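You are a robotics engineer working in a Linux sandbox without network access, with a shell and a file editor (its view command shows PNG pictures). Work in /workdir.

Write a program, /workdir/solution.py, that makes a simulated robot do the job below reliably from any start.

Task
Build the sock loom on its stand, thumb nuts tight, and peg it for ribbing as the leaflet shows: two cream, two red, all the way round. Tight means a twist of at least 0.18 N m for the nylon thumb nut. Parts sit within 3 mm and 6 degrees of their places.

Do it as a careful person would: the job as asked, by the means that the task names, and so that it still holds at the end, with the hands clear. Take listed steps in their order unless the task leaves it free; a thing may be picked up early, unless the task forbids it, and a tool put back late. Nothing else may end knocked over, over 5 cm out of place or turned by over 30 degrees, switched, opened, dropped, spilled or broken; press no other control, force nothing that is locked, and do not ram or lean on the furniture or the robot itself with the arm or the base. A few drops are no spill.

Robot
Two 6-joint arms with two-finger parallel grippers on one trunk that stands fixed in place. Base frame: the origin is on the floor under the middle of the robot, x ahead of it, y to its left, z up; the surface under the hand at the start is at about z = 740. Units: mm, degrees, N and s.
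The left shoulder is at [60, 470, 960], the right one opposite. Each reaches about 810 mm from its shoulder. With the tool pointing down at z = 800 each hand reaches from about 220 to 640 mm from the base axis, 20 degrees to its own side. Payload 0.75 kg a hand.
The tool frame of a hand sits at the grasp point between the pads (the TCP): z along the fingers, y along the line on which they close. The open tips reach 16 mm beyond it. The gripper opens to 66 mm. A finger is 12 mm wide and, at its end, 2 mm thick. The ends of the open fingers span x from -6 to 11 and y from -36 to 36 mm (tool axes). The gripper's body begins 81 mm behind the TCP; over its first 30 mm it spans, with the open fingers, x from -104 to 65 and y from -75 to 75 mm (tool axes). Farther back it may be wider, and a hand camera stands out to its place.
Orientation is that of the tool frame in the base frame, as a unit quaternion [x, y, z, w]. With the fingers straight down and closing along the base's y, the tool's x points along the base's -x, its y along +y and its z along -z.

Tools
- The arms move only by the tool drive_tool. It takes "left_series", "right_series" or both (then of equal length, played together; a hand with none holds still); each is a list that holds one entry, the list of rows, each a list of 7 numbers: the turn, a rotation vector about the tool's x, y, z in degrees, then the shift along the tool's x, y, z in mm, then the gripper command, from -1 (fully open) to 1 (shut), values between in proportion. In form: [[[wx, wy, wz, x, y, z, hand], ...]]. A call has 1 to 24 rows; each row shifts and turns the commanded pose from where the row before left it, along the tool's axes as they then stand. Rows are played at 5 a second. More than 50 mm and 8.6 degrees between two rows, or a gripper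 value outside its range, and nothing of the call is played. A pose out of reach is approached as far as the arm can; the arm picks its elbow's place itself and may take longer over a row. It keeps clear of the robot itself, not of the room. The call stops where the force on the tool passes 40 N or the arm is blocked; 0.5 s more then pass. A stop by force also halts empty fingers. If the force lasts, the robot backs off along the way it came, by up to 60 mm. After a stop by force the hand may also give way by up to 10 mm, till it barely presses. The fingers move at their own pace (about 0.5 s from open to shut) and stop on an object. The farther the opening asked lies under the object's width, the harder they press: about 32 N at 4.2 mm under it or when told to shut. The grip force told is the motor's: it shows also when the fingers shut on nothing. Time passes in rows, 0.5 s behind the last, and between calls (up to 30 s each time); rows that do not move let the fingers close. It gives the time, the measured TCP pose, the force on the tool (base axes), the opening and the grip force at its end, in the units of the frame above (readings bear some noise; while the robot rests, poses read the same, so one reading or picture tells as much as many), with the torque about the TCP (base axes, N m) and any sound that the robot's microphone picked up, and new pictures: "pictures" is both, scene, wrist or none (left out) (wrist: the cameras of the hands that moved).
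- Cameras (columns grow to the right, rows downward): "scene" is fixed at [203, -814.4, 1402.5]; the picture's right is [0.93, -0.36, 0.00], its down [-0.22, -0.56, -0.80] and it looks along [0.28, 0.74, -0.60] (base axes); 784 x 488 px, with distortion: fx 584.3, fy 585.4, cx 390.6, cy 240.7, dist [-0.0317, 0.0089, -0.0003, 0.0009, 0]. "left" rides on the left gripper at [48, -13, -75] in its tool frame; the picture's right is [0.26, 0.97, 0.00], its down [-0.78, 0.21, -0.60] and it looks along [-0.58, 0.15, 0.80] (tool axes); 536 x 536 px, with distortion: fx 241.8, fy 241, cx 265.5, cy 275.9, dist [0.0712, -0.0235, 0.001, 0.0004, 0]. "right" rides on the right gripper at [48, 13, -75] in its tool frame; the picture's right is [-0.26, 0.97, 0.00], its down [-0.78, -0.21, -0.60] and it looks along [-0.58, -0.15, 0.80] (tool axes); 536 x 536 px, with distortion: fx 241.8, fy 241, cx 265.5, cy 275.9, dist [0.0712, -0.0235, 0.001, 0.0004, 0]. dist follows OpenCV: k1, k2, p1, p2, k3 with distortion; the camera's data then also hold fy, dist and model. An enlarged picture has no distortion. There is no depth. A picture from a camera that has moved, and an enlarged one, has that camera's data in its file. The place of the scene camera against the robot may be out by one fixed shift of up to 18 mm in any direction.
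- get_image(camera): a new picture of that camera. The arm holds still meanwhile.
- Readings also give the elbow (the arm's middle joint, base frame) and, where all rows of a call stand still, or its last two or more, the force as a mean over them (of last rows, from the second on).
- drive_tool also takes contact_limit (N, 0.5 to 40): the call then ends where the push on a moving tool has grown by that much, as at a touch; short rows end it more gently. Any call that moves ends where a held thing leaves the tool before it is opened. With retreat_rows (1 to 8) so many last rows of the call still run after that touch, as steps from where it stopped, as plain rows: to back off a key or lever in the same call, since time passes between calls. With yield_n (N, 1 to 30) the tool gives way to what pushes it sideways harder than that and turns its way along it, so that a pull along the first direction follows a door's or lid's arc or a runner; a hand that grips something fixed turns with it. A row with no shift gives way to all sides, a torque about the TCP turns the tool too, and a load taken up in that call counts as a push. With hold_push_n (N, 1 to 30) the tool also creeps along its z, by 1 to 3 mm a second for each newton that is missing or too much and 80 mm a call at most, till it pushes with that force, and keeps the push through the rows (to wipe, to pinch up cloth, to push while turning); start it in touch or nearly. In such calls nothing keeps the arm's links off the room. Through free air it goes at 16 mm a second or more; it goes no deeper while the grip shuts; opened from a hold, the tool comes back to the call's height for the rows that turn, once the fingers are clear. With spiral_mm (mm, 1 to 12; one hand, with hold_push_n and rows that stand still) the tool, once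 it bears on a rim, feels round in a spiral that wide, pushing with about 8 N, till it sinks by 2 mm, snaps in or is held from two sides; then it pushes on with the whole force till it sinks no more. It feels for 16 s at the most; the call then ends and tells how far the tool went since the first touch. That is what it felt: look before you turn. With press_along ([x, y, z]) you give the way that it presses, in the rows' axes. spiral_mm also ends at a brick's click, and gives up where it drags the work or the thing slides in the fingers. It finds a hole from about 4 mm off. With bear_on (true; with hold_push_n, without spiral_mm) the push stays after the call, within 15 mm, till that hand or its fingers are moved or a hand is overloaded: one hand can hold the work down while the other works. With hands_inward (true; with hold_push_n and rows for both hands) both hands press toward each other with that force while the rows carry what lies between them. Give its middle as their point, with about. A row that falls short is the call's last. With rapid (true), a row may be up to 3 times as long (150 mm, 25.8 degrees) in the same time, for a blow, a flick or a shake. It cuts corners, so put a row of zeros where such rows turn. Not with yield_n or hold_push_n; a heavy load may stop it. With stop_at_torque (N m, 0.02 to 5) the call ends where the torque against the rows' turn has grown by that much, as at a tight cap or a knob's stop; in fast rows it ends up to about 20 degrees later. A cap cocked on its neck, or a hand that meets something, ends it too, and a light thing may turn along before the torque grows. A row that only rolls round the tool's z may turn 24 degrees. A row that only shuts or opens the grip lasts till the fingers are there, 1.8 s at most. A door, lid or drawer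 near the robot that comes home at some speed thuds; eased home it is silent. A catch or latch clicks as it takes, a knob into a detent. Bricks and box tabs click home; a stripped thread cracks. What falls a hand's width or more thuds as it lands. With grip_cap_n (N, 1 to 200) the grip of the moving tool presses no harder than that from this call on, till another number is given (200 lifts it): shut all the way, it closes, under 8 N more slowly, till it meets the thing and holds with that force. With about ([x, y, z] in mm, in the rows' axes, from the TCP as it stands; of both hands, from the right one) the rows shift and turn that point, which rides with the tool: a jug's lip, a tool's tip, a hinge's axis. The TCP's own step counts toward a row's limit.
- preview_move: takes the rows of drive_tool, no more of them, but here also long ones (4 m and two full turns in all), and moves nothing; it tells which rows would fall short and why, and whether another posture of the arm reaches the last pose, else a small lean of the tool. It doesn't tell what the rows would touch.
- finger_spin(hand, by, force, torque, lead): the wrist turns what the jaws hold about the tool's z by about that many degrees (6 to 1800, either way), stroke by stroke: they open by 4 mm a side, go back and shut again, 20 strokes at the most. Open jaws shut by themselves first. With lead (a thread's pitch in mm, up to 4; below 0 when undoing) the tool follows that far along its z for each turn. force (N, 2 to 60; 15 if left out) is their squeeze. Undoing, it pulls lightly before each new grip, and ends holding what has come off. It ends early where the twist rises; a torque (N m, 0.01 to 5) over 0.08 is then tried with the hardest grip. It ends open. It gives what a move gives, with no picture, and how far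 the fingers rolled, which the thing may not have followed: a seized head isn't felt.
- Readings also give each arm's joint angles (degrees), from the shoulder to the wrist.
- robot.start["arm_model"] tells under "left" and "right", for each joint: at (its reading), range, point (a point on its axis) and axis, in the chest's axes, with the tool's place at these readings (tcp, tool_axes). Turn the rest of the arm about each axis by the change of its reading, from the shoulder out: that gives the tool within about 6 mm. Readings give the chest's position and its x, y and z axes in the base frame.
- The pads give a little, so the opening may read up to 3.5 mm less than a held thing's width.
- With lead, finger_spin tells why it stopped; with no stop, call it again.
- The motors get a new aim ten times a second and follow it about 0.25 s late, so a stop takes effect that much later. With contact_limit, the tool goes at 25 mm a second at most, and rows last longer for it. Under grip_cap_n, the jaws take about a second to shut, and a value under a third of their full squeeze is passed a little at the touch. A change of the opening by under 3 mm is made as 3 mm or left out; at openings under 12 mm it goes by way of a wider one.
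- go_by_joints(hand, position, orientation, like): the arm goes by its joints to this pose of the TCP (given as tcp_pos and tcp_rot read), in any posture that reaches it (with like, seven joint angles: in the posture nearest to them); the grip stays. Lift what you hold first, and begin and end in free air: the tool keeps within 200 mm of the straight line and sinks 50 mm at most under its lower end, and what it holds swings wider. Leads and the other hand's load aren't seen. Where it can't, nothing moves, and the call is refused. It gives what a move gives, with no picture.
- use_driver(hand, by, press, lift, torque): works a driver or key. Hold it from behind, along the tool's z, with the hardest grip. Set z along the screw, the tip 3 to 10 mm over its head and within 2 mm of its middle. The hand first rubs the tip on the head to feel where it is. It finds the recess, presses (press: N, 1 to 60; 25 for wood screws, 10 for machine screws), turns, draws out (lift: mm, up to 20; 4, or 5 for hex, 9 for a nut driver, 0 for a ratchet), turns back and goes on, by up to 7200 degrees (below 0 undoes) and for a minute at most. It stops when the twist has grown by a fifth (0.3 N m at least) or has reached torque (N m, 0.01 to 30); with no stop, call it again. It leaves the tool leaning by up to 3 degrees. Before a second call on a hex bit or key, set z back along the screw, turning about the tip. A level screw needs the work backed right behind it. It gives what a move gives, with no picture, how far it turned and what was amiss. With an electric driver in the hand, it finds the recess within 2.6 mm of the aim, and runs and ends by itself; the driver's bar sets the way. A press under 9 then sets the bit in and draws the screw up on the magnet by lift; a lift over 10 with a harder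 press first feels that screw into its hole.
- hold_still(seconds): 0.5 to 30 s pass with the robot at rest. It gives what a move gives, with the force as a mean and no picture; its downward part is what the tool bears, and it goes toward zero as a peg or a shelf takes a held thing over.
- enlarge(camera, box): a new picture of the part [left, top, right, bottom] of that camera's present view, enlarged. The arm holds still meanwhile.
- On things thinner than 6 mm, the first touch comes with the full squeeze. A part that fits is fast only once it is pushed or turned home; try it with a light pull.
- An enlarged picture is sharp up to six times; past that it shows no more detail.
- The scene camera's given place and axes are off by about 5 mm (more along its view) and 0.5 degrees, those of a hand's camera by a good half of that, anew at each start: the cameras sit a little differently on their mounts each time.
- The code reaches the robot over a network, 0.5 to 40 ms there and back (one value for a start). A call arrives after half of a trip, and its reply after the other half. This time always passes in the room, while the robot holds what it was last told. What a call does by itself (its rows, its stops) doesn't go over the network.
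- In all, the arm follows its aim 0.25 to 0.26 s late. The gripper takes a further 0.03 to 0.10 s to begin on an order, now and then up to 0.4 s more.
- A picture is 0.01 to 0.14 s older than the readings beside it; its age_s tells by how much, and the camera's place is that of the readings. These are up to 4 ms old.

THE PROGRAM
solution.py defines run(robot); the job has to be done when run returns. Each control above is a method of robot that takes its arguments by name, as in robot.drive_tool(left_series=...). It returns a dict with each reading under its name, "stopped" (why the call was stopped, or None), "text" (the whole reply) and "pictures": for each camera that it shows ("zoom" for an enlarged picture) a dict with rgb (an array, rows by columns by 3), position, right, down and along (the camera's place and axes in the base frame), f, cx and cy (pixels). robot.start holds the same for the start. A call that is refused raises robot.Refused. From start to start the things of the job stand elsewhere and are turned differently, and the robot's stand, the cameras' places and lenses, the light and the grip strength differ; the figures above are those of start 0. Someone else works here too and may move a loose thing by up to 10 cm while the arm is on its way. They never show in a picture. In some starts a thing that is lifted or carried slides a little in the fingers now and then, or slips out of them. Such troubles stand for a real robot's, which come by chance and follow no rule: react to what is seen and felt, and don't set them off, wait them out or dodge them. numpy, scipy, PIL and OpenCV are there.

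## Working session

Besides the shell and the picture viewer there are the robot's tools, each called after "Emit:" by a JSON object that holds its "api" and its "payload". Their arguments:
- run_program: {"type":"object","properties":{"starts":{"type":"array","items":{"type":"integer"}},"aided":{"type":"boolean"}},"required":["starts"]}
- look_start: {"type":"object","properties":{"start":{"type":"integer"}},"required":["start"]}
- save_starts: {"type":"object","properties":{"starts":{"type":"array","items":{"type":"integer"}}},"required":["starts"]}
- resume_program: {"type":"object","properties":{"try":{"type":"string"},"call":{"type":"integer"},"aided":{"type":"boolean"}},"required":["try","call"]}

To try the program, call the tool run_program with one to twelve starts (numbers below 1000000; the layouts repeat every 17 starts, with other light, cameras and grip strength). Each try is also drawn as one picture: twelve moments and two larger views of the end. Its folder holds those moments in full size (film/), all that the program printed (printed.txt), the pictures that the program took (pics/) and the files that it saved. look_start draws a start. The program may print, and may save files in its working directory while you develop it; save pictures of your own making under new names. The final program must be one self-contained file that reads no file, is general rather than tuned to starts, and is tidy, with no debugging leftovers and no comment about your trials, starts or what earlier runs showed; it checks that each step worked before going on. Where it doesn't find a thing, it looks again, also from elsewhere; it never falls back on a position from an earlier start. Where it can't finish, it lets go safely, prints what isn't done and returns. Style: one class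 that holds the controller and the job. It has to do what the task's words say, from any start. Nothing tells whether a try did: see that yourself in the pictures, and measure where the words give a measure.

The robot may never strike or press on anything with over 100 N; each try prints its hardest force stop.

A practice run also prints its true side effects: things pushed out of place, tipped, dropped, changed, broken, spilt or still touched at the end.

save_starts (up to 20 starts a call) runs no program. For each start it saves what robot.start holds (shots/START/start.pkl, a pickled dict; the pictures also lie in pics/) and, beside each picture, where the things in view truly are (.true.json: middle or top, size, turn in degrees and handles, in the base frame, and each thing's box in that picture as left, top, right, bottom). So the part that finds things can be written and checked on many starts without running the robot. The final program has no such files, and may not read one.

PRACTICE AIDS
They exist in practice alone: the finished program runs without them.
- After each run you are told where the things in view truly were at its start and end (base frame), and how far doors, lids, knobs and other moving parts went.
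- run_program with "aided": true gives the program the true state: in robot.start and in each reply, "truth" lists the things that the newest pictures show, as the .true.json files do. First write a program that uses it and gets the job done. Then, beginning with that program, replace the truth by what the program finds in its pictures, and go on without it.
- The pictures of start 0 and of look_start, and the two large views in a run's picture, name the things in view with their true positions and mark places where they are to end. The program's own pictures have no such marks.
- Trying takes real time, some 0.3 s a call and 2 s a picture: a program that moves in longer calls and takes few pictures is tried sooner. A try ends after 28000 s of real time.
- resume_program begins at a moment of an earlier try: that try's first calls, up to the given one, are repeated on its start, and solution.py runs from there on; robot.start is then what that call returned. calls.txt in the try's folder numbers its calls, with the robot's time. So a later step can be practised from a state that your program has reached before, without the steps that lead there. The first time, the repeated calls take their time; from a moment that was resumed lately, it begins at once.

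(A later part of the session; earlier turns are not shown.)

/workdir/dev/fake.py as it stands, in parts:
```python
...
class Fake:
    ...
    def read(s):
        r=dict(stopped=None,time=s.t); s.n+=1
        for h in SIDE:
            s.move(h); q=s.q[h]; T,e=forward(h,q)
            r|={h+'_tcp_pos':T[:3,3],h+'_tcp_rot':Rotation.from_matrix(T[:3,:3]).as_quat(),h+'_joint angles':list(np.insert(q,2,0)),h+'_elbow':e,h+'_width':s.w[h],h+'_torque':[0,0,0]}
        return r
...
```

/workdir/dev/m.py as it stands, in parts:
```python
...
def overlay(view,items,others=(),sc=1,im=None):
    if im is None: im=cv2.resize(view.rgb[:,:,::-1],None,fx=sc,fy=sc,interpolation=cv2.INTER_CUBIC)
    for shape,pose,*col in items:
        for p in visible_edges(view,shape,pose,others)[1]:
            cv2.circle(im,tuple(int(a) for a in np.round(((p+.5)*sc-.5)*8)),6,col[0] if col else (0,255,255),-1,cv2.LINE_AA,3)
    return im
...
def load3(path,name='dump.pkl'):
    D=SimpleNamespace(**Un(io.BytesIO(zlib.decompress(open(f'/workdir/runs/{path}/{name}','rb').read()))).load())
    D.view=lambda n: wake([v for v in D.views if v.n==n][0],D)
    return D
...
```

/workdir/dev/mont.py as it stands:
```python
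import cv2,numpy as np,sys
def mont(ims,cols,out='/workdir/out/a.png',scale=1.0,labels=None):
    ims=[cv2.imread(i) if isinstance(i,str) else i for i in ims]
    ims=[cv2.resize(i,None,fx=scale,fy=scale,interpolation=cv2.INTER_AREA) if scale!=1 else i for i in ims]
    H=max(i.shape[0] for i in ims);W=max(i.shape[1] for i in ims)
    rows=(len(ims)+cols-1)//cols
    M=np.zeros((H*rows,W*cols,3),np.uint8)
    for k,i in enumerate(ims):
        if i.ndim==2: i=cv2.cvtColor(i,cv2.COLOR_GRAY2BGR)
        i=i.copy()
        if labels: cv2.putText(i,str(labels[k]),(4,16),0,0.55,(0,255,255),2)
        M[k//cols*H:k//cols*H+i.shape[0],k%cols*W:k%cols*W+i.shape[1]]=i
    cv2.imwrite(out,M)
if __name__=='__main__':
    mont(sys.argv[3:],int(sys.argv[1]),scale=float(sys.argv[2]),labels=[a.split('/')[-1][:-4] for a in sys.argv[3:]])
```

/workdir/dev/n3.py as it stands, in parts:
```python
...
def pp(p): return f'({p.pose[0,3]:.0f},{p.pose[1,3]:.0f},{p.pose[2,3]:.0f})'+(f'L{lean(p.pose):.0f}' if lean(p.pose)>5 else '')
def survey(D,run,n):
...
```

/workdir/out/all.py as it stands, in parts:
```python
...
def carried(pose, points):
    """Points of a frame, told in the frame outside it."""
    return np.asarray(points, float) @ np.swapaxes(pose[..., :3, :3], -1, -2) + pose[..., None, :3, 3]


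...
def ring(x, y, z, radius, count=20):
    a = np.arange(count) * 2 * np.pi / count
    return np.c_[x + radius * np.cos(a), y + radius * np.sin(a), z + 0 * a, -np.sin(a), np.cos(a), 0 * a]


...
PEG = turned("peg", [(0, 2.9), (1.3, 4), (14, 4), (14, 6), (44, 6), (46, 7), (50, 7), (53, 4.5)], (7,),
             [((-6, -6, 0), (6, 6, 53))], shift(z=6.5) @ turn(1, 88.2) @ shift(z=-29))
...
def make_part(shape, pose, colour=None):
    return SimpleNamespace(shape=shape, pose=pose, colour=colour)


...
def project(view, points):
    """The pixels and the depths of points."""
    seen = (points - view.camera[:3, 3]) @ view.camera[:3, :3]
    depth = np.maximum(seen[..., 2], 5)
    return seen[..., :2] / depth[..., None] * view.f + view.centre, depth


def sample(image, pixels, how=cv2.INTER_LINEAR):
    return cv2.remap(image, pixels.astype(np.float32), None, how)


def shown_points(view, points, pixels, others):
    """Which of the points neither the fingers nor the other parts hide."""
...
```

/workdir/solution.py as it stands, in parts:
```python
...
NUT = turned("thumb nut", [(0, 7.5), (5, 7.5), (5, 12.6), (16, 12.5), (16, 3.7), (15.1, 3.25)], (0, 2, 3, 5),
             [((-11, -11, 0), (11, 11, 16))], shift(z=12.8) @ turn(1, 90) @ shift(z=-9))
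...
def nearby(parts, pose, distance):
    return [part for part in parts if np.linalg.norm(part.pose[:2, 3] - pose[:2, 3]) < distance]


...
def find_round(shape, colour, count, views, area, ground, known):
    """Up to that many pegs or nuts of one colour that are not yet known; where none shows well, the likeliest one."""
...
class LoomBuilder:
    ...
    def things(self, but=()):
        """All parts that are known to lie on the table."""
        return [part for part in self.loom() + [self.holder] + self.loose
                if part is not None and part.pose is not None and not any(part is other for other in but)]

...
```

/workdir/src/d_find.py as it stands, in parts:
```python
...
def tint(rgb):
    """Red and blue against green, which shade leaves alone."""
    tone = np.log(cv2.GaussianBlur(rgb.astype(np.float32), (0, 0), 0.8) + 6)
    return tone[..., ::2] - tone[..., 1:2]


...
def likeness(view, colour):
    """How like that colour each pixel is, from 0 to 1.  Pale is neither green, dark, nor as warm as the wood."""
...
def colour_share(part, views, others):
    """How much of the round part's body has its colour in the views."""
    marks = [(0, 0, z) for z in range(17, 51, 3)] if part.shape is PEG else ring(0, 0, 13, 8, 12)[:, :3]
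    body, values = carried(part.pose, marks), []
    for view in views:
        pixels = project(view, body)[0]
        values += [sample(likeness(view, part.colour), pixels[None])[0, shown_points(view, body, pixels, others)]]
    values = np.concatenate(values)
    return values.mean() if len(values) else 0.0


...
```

```bash
cd /workdir; grep -n "^STOCK\|^TROUBLE" runs/030_start84/log.txt | cut -c1-330; L=$(grep -n "TROUBLE the peg is not where" runs/030_start84/log.txt | head -1 | cut -d: -f1); sed -n "$((L-8)),\$p" runs/030_start84/log.txt | grep -v "fit .*+ " | cut -c1-200 | head -60; echo; grep -n "^STOCK\|^TROUBLE" runs/030_start81/log.txt | cut -c1-130
```

```text
8:STOCK n=86 t=113 cpu=1324 .. .. .... ...... ...... stan(389,-78,749) 0.3 peg (371,-354,750) 20 rail(471,-353,749) rail(528,-241,748) cros(467,83,749) cros(343,179,750) pegR(339,-491,749) pegR(425,-241,749) pegR(453,-489,749) pegR(427,-440,749) pegR(434,-335,749) pegR(439,-529,745)L88 peg(385,-490,749) peg(326,-292,749) peg(370
89:TROUBLE the rail is not where it was < approach < work < work < build < run < <module> < _run_code
97:STOCK n=217 t=316 cpu=32 xx .. .... ...... ...... stan(390,-78,749) 0.4 peg (371,-354,750) 18 rail(471,-353,748) rail(549,-196,748) pegR(434,-335,749) pegR(425,-241,749) pegR(452,-488,749) pegR(427,-440,749) pegR(338,-491,749) pegR(439,-529,745)L88 peg(326,-292,749) peg(385,-490,749) peg(370,-522,749) peg(420,-299,749) peg(56
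765:TROUBLE the peg is not where it was < approach < work < work < build < run < <module> < _run_code
789:STOCK n=1398 t=2314 cpu=74 xx xx TTTT xxxxxx xxx.xx stan(386,-81,749) 0.8 peg (371,-353,750) 1 pegR(439,-529,745)L88
795:TROUBLE the peg is not where it was < approach < work < work < build < run < <module> < _run_code
819:STOCK n=1456 t=2408 cpu=32 xx xx TTTT xxxxxx xxx.xx stan(386,-81,749) 0.8 peg (371,-353,750) 1 pegR(439,-529,745)L88
825:TROUBLE the peg is not where it was < approach < work < work < build < run < <module> < _run_code
849:STOCK n=1514 t=2500 cpu=30 xx xx TTTT xx.xxx xxx.xx stan(386,-82,749) 0.8 peg (371,-354,750) 2 pegR(439,-529,745)L88 peg(350,-69,783)
884:TROUBLE the peg is not where it was < approach < work < work < build < run < <module> < _run_code
908:STOCK n=1597 t=2633 cpu=49 xx xx TTTT xxxxxx xxx.xx stan(386,-81,749) 0.8 peg (371,-353,750) 1 pegR(439,-529,745)L88
914:TROUBLE the peg is not where it was < too often
    fit peg v1338 0.99/73 [ 0.3  0.5 -0.4 -0.3 -0.   0. ]
  CONFIRM True
MOVE n=1338 t=2237 pegR(439,-529,745)L88 -> seat [ 350. -117.  783.] right 20.6 tilt 43 45 grip [-6.  0. 53.]
  anchor 1339 right [-0.1  1.1  0.4  0.1 -0.1 -0. ] None
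    fit peg v1342 0.93/92 [ 0.4 -0.2 -1.6  0.3  0.  -0.2]
  1343 slide z=832.6 F [ 8. -5. -5.] w 66.0 [ 0.9 -1.2  1.3 -0.6 -0.5 -0.2]
    fit peg v1344 0.92/90 [ 0.7 -0.6 -1.7  0.1  0.  -0.1]
  1345 slide z=849.4 F [ 9. -5. -4.] w 66.0 [ 1.  -1.1 -0.7  0.  -0.  -0. ]
TROUBLE the peg is not where it was < approach < work < work < build < run < <module> < _run_code
  1347 slide z=909.8 F [-0. -1. -5.] w 66.0 [-1.4  0.5  0.3  0.3  0.1  0.1]
  anchor 1348 right [-0.   1.3  0.5 -0.  -0.2  0. ] None
STOCK n=1398 t=2314 cpu=74 xx xx TTTT xxxxxx xxx.xx stan(386,-81,749) 0.8 peg (371,-353,750) 1 pegR(439,-529,745)L88
MOVE n=1398 t=2314 pegR(439,-529,745)L88 -> seat [ 351. -118.  783.] right 20.6 tilt 43 45 grip [-6.  0. 53.]
    fit peg v1400 0.95/96 [ 0.1  0.6 -1.7  0.3  0.  -0.8]
  1401 slide z=826.4 F [ 9. -6. -4.] w 66.0 [ 0.5 -0.4 -0.1 -0.3 -0.1  0. ]
    fit peg v1402 0.94/92 [ 0.5  0.1 -1.4  0.2  0.  -0.8]
  1403 slide z=842.4 F [ 9. -6. -4.] w 66.0 [ 0.3 -0.6 -1.5 -0.   0.1  0.1]
TROUBLE the peg is not where it was < approach < work < work < build < run < <module> < _run_code
  1405 slide z=903.3 F [-2.  1. -5.] w 66.0 [-1.4  0.6  0.9 -0.1  0.2 -0.4]
  anchor 1406 right [ 0.   1.3  0.5 -0.  -0.1 -0. ] None
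STOCK n=1456 t=2408 cpu=32 xx xx TTTT xxxxxx xxx.xx stan(386,-81,749) 0.8 peg (371,-353,750) 1 pegR(439,-529,745)L88
MOVE n=1456 t=2408 pegR(439,-529,745)L88 -> seat [ 350. -117.  783.] right 20.6 tilt 43 45 grip [-6.  0. 53.]
    fit peg v1458 0.94/95 [-0.4  0.2 -1.7  0.1  0.   0.1]
  1459 slide z=825.9 F [ 8. -6. -6.] w 66.0 [ 0.4 -0.1 -0.3 -0.2 -0.  -0.3]
    fit peg v1460 0.94/92 [-0.2 -0.  -1.6  0.3  0.  -0.1]
  1461 slide z=842.3 F [ 8. -5. -5.] w 66.0 [ 0.5 -0.4 -1.1 -0.3  0.1  0.2]
TROUBLE the peg is not where it was < approach < work < work < build < run < <module> < _run_code
  1463 slide z=901.7 F [-1.  1. -5.] w 66.0 [-0.5  0.3 -0.8  0.   0.1 -0. ]
  anchor 1464 right [-0.   1.3  0.5  0.  -0.2 -0. ] None
STOCK n=1514 t=2500 cpu=30 xx xx TTTT xx.xxx xxx.xx stan(386,-82,749) 0.8 peg (371,-354,750) 2 pegR(439,-529,745)L88 peg(350,-69,783)
MOVE n=1514 t=2500 peg(350,-69,783) -> seat [350. -70. 783.] right 8.6 tilt 0 0 grip [ 0.  3. 50.]
    fit peg v1516 0.96/73 [-1.1  0.3 -0.3  0.2 -0.3  0. ]
  1517 slide z=871.4 F [1. 1. 3.] w 21.6 [-0.1  0.7 -1.3 -0.3  0.2  0.1]
  1518 slide z=853.8 F [2. 3. 2.] w 21.6 [-0.7 -0.8 -1.   0.1 -0.1  0.1]
  1519 slide z=833.1 F [2. 2. 2.] w 21.6 [ 0.3  0.8  0.4  0.2 -0.2  0.1]
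  1521 slide z=890.4 F [-0. -2. -6.] w 10.8 [-1.  -1.6 -2.3 -0.1  0.1 -0.2]
    fit held peg v1523 0.86/71 [ 0.8  0.   0.   0.3  0.2 -0. ]
    held 1 [ 0.8  0.   0.   0.3  0.2 -0. ]
    fit loom v1523 0.78/313 [-0.1  0.1 -1.3 -0.3 -1.1  0.1]
    aimed 2
  1524 slide z=853.0 F [2. 1. 2.] w 10.8 [ 1.2  0.9 -0.  -0.1 -0.4 -0.1]
    fit held peg v1525 0.89/76 [ 0.  -0.   0.4 -0.1  0.3  0. ]
    held 2 [ 0.  -0.   0.3 -0.1  0.2  0. ]
  1526 slide z=850.7 F [3. 6. 1.] w 10.8 [-0.   1.6  1.4  0.2  0.1  0. ]
  1527 slide z=848.7 F [ 8. 11. -3.] w 10.8 [-0.2 -0.8 -0.6 -0.3  0.1  0.1]
  1528 slide z=848.8 F [ 3.  3. -1.] w 10.8 [-0.5  0.4 -0.6  0.  -0.   0.2]
  1529 slide z=836.6 F [1. 2. 3.] w 10.8 [-0.5  0.3  0.3 -0.   0.2  0.2]
    off [0.7 5.3]
  1530 slide z=832.7 F [ 0.  1. 12.] w 10.8 [ 0.1  0.2  5.4  0.3 -0.1 -0.1]
    off [0.5 1.3]
  1531 slide z=832.6 F [ 1.  1. 17.] w 10.8 [ 0.8  1.  10.2  0.6 -0.3 -0. ]
    off [1.9 1.2]
  1532 slide z=832.5 F [-2. -2. 24.] w 10.8 [ 0.9  2.3 17.2  1.  -0.5 -0. ]
    off [3.4 1.2]
  1535 slide z=890.7 F [-0. -1. -6.] w 21.6 [-1.  -1.7 -2.  -0.3  0.3 -0.1]
    fit loom v1537 0.91/368 [ 0.1  0.3  2.3 -0.5 -0.1 -0. ]
    fit peg v1537 0.87/66 [ 0.5  0.3 -0.2  0.  -0.2  0. ]
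  CONFIRM True
MOVE n=1537 t=2562 pegR(439,-529,745)L88 -> seat [ 350. -117.  783.] right 20.6 tilt 43 45 grip [-6.  0. 53.]
  anchor 1538 right [-0.   1.3  0.4  0.   0.1 -0. ] None

8:STOCK n=86 t=113 cpu=1338 .. .. .... ...... ...... stan(484,68,748) -0.3 peg (462,-206,749) 19 rail(623,-207,748) rail(563,-207,
14:TROUBLE the cross bar is not where it was < approach < work < work < build < run < <module> < _run_code
20:STOCK n=144 t=185 cpu=52 .. .. .... ...... ...... stan(484,68,748) -0.3 peg (463,-206,749) 19 rail(563,-207,749) rail(623,-207,
341:TROUBLE no thumb nut is to be seen < choose < choose < work < work < build < run < <module>
359:STOCK n=954 t=1522 cpu=55 xx xx TTT. ...... ...... stan(480,65,749) -3.1 peg (462,-207,749) 13 pegR(517,-282,749) pegR(509,-22
379:TROUBLE the fingers don't get to the thumb nut < take < work < work < build < run < <module> < _run_code
397:STOCK n=1016 t=1628 cpu=58 xx xx TTT. ...... ...... stan(481,65,749) -3.1 peg (462,-207,749) 13 pegR(481,-81,749) pegR(517,-28
840:STOCK n=1596 t=2582 cpu=37 xx xx TTTT xxxxxx xxxxxx stan(479,64,749) -3.7 peg (461,-207,749) 0
```

```bash
cd /workdir; cat > dev/n7.py <<'E'
exec(open('/workdir/dev/m.py').read())
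D=load3('030_start84'); ims=[]
for n in (1342,1344,1400,1402):
    v=D.view(n); f=[f for f in D.fits if f[0]==n][0]
    part=make_part(PEG,f[3],'red'); body=carried(part.pose,[(0,0,z) for z in range(17,51,3)]); px=project(v,body)[0]
    print(n,colour_share(part,[v],f[4]),shown_points(v,body,px,f[4]),(sample(tint(v.rgb),px[None])[0]-v.mat_tint)[:,0].round(2),sample(v.rgb,px[None])[0][5],v.mat_tint)
    ims+=[overlay(v,[(PEG,f[3])]),np.dstack([np.uint8(255*likeness(v,'red'))]*3)]
mont(ims,4,scale=.5)
E
python3 dev/n7.py
```

```text
1342 0.2933723 [ 0  1  2  3  4  5  6  7  8  9 10 11] [0.81 0.8  0.8  0.82 0.83 0.86 0.87 0.9  0.94 0.93 1.64 2.39] [238 111 111] [-0.12 -0.19]
1344 0.25012776 [ 0  1  2  3  4  5  6  7  8  9 10 11] [0.82 0.81 0.8  0.79 0.79 0.82 0.83 0.85 0.89 0.89 1.53 2.26] [230 112 112] [-0.12 -0.19]
1400 0.35666725 [ 0  1  2  3  4  5  6  7  8  9 10 11] [0.83 0.83 0.84 0.85 0.87 0.88 0.91 0.94 0.97 0.96 1.67 2.34] [211  96  96] [-0.12 -0.19]
1402 0.28543144 [ 0  1  2  3  4  5  6  7  8  9 10 11] [0.84 0.81 0.83 0.83 0.82 0.84 0.85 0.86 0.9  0.9  1.59 2.29] [223 105 105] [-0.12 -0.19]
```

View /workdir/out/a.png

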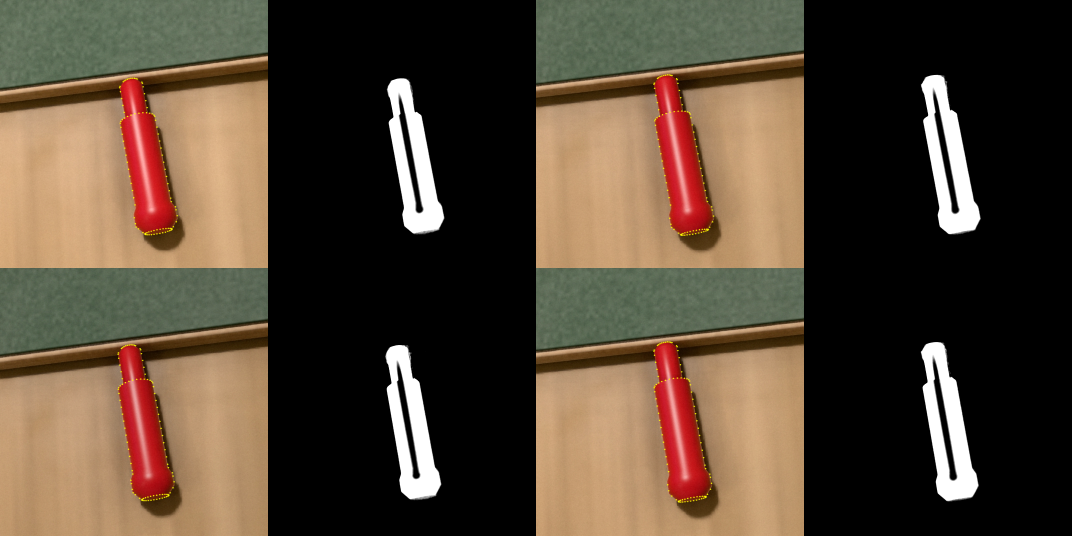

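```bash
cd /workdir; export OMP_NUM_THREADS=1 OPENBLAS_NUM_THREADS=1; python3 - <<'E'
def sub(f,a,b):
    s=open(f).read(); assert s.count(a)==1,(f,a,s.count(a)); open(f,'w').write(s.replace(a,b))
sub('src/d_find.py','''    marks = [(0, 0, z) for z in range(17, 51, 3)] if part.shape is PEG else ring(0, 0, 13, 8, 12)[:, :3]
    body, values = carried(part.pose, marks), []
''','''    rings = [ring(0, 0, z, 4, 7) for z in range(18, 49, 6)] if part.shape is PEG else [ring(0, 0, 13, 8, 12)]
    body, values = carried(part.pose, np.vstack(rings)[:, :3]), []
''')
E
cat > dev/n8.py <<'E'
exec(open('/workdir/dev/m.py').read())
import re
for run in sys.argv[1:]:
    D=load3(run); L=open(f'runs/{run}/log.txt').read().split('\n'); R={True:[],False:[]}
    for i,l in enumerate(L):
        if l.startswith('MOVE') and ' peg' in l:
            m=next(re.match(r'\s+fit peg v(\d+) ',x) for x in L[i+1:i+5] if re.match(r'\s+fit peg v(\d+) ',x)); n=int(m[1])
            f=[f for f in D.fits if f[0]==n][0]; R['pegR' in l].append(colour_share(make_part(PEG,f[3],'red'),[D.view(n)],f[4]))
    print(run,'red min',np.sort(R[True])[:3],'pale max',np.sort(R[False])[-2:],flush=True)
E
(python3 dev/n8.py 030_start8{1,2,3,5,7} 028_start{79,72,73,76} > out/n8.txt 2>&1 &); python3 dev/n8.py 030_start8{4,8,9} 030_start9{1,2} 028_start{68,69,80}; sleep 8; cat out/n8.txt; sed -n 359,412p runs/030_start81/log.txt | grep -v "fit .*+ " | cut -c1-520; sed -n 8p runs/030_start81/log.txt | cut -c400-
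```

```text
030_start81 red min [0.87 0.9  0.98] pale max [0. 0.]
030_start82 red min [0.84 0.96 0.98] pale max [0. 0.]
030_start83 red min [0.74 0.79 0.8 ] pale max [0. 0.]
030_start85 red min [0.87 0.87 0.89] pale max [0. 0.]
030_start87 red min [0.88 0.96 0.97] pale max [0. 0.]
028_start79 red min [] pale max [0. 0.]
028_start72 red min [0.85 0.95 0.97] pale max [0. 0.]
028_start73 red min [0.8  0.82 0.87] pale max [0. 0.]
028_start76 red min [0.74 0.88 0.9 ] pale max [0. 0.]
STOCK n=954 t=1522 cpu=55 xx xx TTT. ...... ...... stan(480,65,749) -3.1 peg (462,-207,749) 13 pegR(517,-282,749) pegR(509,-226,749) pegR(481,-81,749) pegR(527,-192,749) pegR(482,-117,755) pegR(414,-145,749) peg(433,-392,740) peg(561,-340,749) peg(520,-364,749) peg(482,-189,755) peg(524,-148,749) peg(664,-118,749) thum(680,428,752)L90
MOVE n=954 t=1522 thum(680,428,752)L90 -> rest [352. -71. 762.] left 36.9 tilt 30 30 grip [-12.   0.   5.]
    fit thumb nut v957 0.54/43 [-0.8 -0.6  3.  -0.1  0.9  3. ]
    fit thumb nut v957 0.63/48 [  1.   -0.2  -2.2  -0.1 -18.5   1.6]
    fit thumb nut v957 0.92/88 [ 0.3  0.1  3.6 -0.1 14.3 -0. ]
    fit thumb nut v957 0.55/44 [ 0.4 -0.2  1.6  0.5  6.9 -0.9]
    fit thumb nut v957 0.60/48 [ 1.3 -0.7  1.5  0.   2.9  4.9]
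    fit thumb nut v957 0.59/45 [ 2.  -1.3 -0.3  1.4 -0.8  0.5]
    fit thumb nut v957 0.65/68 [-1.7  5.5 -0.6  0.1  0.  -3.9]
    fit thumb nut v957 0.58/53 [-3.7  1.1 -5.3  0.   1.1  3.6]
    fit thumb nut v957 0.65/68 [-3.3 -5.4  2.2  1.6 -0.9  5.9]
    fit thumb nut v957 0.63/48 [-7.8 -0.2 -1.3 -1.4 -0.8  4.1]
MOVE n=957 t=1560 thum(688,429,743)L14 -> seat [441.  -9. 797.] left 12.5 tilt 16 30 grip [-1.  0. 21.]
    fit thumb nut v959 0.95/82 [ 0.2 -0.1  0.1 -0.   0.1 -0. ]
    fit thumb nut v959 0.65/52 [-0.  -0.   0.1 -0.1  0.7  0. ]
  960 slide z=805.2 F [ 3. -1.  2.] w 34.9 [-0.2 -0.2  1.1  0.1 -0.2  0.1]
  961 slide z=785.6 F [ 0. -0.  2.] w 34.9 [-0.1 -0.3 -0.5  0.1 -0.1  0.1]
  962 slide z=765.6 F [-1. -1.  2.] w 34.9 [ 1.6 -0.7  1.5 -0.1 -0.4  0.1]
  963 slide z=760.8 F [ 0. -1. -1.] w 34.9 [-2.7 -0.3 -3.3  0.   0.5  0.1]
  964 slide z=770.6 F [-16.   0.   3.] w 34.9 [ 3.2 -1.   6.5 -0.1 -0.4  0. ]
TROUBLE the fingers don't get to the thumb nut < take < work < work < build < run < <module> < _run_code
  966 slide z=820.8 F [-0.  0. -5.] w 34.9 [-3.2  0.5 -8.   0.2  0.9  0.1]
  anchor 967 left [-0.   1.2  0.6 -0.1  0.   0. ] None
STOCK n=1016 t=1628 cpu=58 xx xx TTT. ...... ...... stan(481,65,749) -3.1 peg (462,-207,749) 13 pegR(481,-81,749) pegR(517,-282,749) pegR(482,-117,755) pegR(415,-145,749) pegR(527,-192,749) pegR(509,-226,749) peg(433,-393,740) peg(561,-340,749) peg(520,-364,749) peg(524,-148,749) peg(481,-189,755) peg(665,-119,749) thum(692,429,740)
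MOVE n=1016 t=1628 thum(692,429,740) -> seat [441.  -9. 797.] left 12.1 tilt 15 15 grip [ 1.  0. 21.]
    fit thumb nut v1020 0.51/42 [-0.6 -0.2  3.5 -0.6  0.2 -0. ]
    fit thumb nut v1020 0.37/30 [-0.1  0.1 -0.6 -0.6 -0.  -0. ]
    fit thumb nut v1020 0.91/79 [-3.3  0.   3.2 -0.1 14.3 -0. ]
    fit thumb nut v1020 0.59/47 [ 1.9  0.1  7.6 -0.  15.2  0. ]
MOVE n=1020 t=1668 thum(688,429,743)L14 -> seat [441.  -9. 797.] left 12.6 tilt 16 30 grip [-1.  0. 21.]
    fit thumb nut v1022 0.92/77 [-0.4 -0.   0.1  0.   0.1 -0. ]
    fit thumb nut v1022 0.57/46 [-0.  -0.1  0.1  0.1  0.7 -0. ]
  1023 slide z=806.0 F [ 1. -0.  3.] w 34.9 [ 0.7  0.1  1.9  0.   0.1 -0.1]
  1024 slide z=785.5 F [-4.  0.  2.] w 34.9 [-0.9  0.3 -0.5  0.1  0.2  0. ]
  1025 slide z=762.0 F [-4. -1.  2.] w 34.9 [-1.7  0.1 -2.1  0.   0.4  0. ]
  1026 slide z=767.3 F [ 4.  0. -3.] w 34.9 [ 2.7 -0.2  3.2 -0.  -0.5 -0. ]
  1027 slide z=760.8 F [10. -0. -4.] w 34.9 [-1.2  0.1 -3.2 -0.   0.1  0. ]
  1029 slide z=819.7 F [ 3. -1. -5.] w 23.4 [-1.2  0.5 -1.3  0.   0.2  0.1]
    fit held thumb nut v1031 0.90/78 [-2.7 -0.1 -1.3  0.1 -0.2 -0.1]
417,749) thum(602,415,749) thum(598,512,749)Traceback (most recent call last):
  File "/workdir/dev/n8.py", line 1, in <module>
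    exec(open('/workdir/dev/m.py').read())
    ~~~~^^^^^^^^^^^^^^^^^^^^^^^^^^^^^^^^^^
  File "<string>", line 4, in <module>
NameError: name 'np' is not defined
```

```bash
cd /workdir; export OMP_NUM_THREADS=1 OPENBLAS_NUM_THREADS=1; (sleep 3; timeout 170 python3 dev/n3.py 0.42 030_start84 030_start81 030_start89 028_start79 > out/n3h.txt 2>&1 &) ; python3 dev/n8.py 030_start8{4,8,9} 030_start9{1,2} 028_start{68,69,80}; sleep 100; cat out/n3h.txt; cat src/[a-y]_*.py > solution.py; python3 -c "
import ast;ast.parse(open('/workdir/solution.py').read())"; python3 -m pyflakes solution.py 2>&1 | head; awk 'length>120' solution.py; grep -n "#" solution.py | grep -v "# -----"; grep -n "print(\|open(" solution.py; wc -l solution.py
```

```text
030_start84 red min [0.76 0.77 0.78] pale max [0. 0.]
030_start88 red min [0.76 0.8  0.83] pale max [0. 0.]
030_start89 red min [0.84 0.95 0.97] pale max [0. 0.]
030_start91 red min [0.79 0.88 0.99] pale max [0. 0.]
030_start92 red min [0.88 0.95 0.98] pale max [0. 0.]
028_start68 red min [0.87 0.88 0.92] pale max [0. 0.]
028_start69 red min [0.87 0.88 1.  ] pale max [0. 0.]
028_start80 red min [0.78 0.91 0.94] pale max [0. 0.]
Traceback (most recent call last):
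  File "/workdir/dev/n3.py", line 33, in <module>
    b,W=survey(D,run,n); old=[p for p in b.loose if p.colour=='pale']
        ~~~~~~^^^^^^^^^
  File "/workdir/dev/n3.py", line 15, in survey
    w=wake(v,D); w.camera=forward(v.hand,v.motors+b.offset[v.hand])[0]@b.mount[v.hand]; w.wood_warmth=b.wood_warmth; W.append(w)
                                                                                                      ^^^^^^^^^^^^^
AttributeError: 'LoomBuilder' object has no attribute 'wood_warmth'
python3.13: No module named pyflakes
1633:                print("Trouble:", trouble)
1636:        print("Not done: " + "; ".join(self.undone()) if self.undone() else "The loom is built and pegged.")
1645:                print("Trouble:", trouble)
1649 solution.py
```

```bash
cd /workdir; export OMP_NUM_THREADS=1 OPENBLAS_NUM_THREADS=1; cat > dev/n9.py <<'E'
import sys; A=sys.argv[1:]; __name__='x'
exec(open('/workdir/dev/n3.py').read().replace(' w.wood_warmth=b.wood_warmth;',''))
for run in A:
    D=load3(run); n=int([l for l in open(f'runs/{run}/log.txt') if l.startswith('STOCK')][0].split()[1][2:])
    b,W=survey(D,run,n); old=[p for p in b.loose if p.colour]; b.loose=[p for p in b.loose if not p.colour]; new=[]
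    for shape,c,k in ((PEG,'red',6),(PEG,'pale',6),(NUT,'pale',4)):
        f=find_round(shape,c,k,W,b.area,b.ground,b.things()); b.loose+=f; new+=f
    print(run,len(old),len(new),'lost',*[pp(p) for p in old if not nearby(new,p.pose,4)],'won',*[pp(p) for p in new if not nearby(old,p.pose,4)],flush=True)
E
(sleep 4; timeout 200 python3 dev/n9.py 025_start54 028_start79 028_start69 028_start76 026_start55 028_start77 > out/n9.txt 2>&1 &); timeout 200 python3 dev/n9.py 030_start8{4,1,9,7,8} 030_start92; sleep 10; cat out/n9.txt; cp solution.py out/solution_031.py
```

```text
030_start84 16 16 lost won
030_start81 15 15 lost won
030_start89 16 16 lost won
030_start87 16 16 lost won
030_start88 16 16 lost won
030_start92 16 16 lost won
025_start54 16 16 lost won
028_start79 14 16 lost won (366,-342,754)L88 (458,-308,748)
028_start69 16 16 lost won
028_start76 16 16 lost won
026_start55 16 16 lost won
028_start77 16 16 lost won
```

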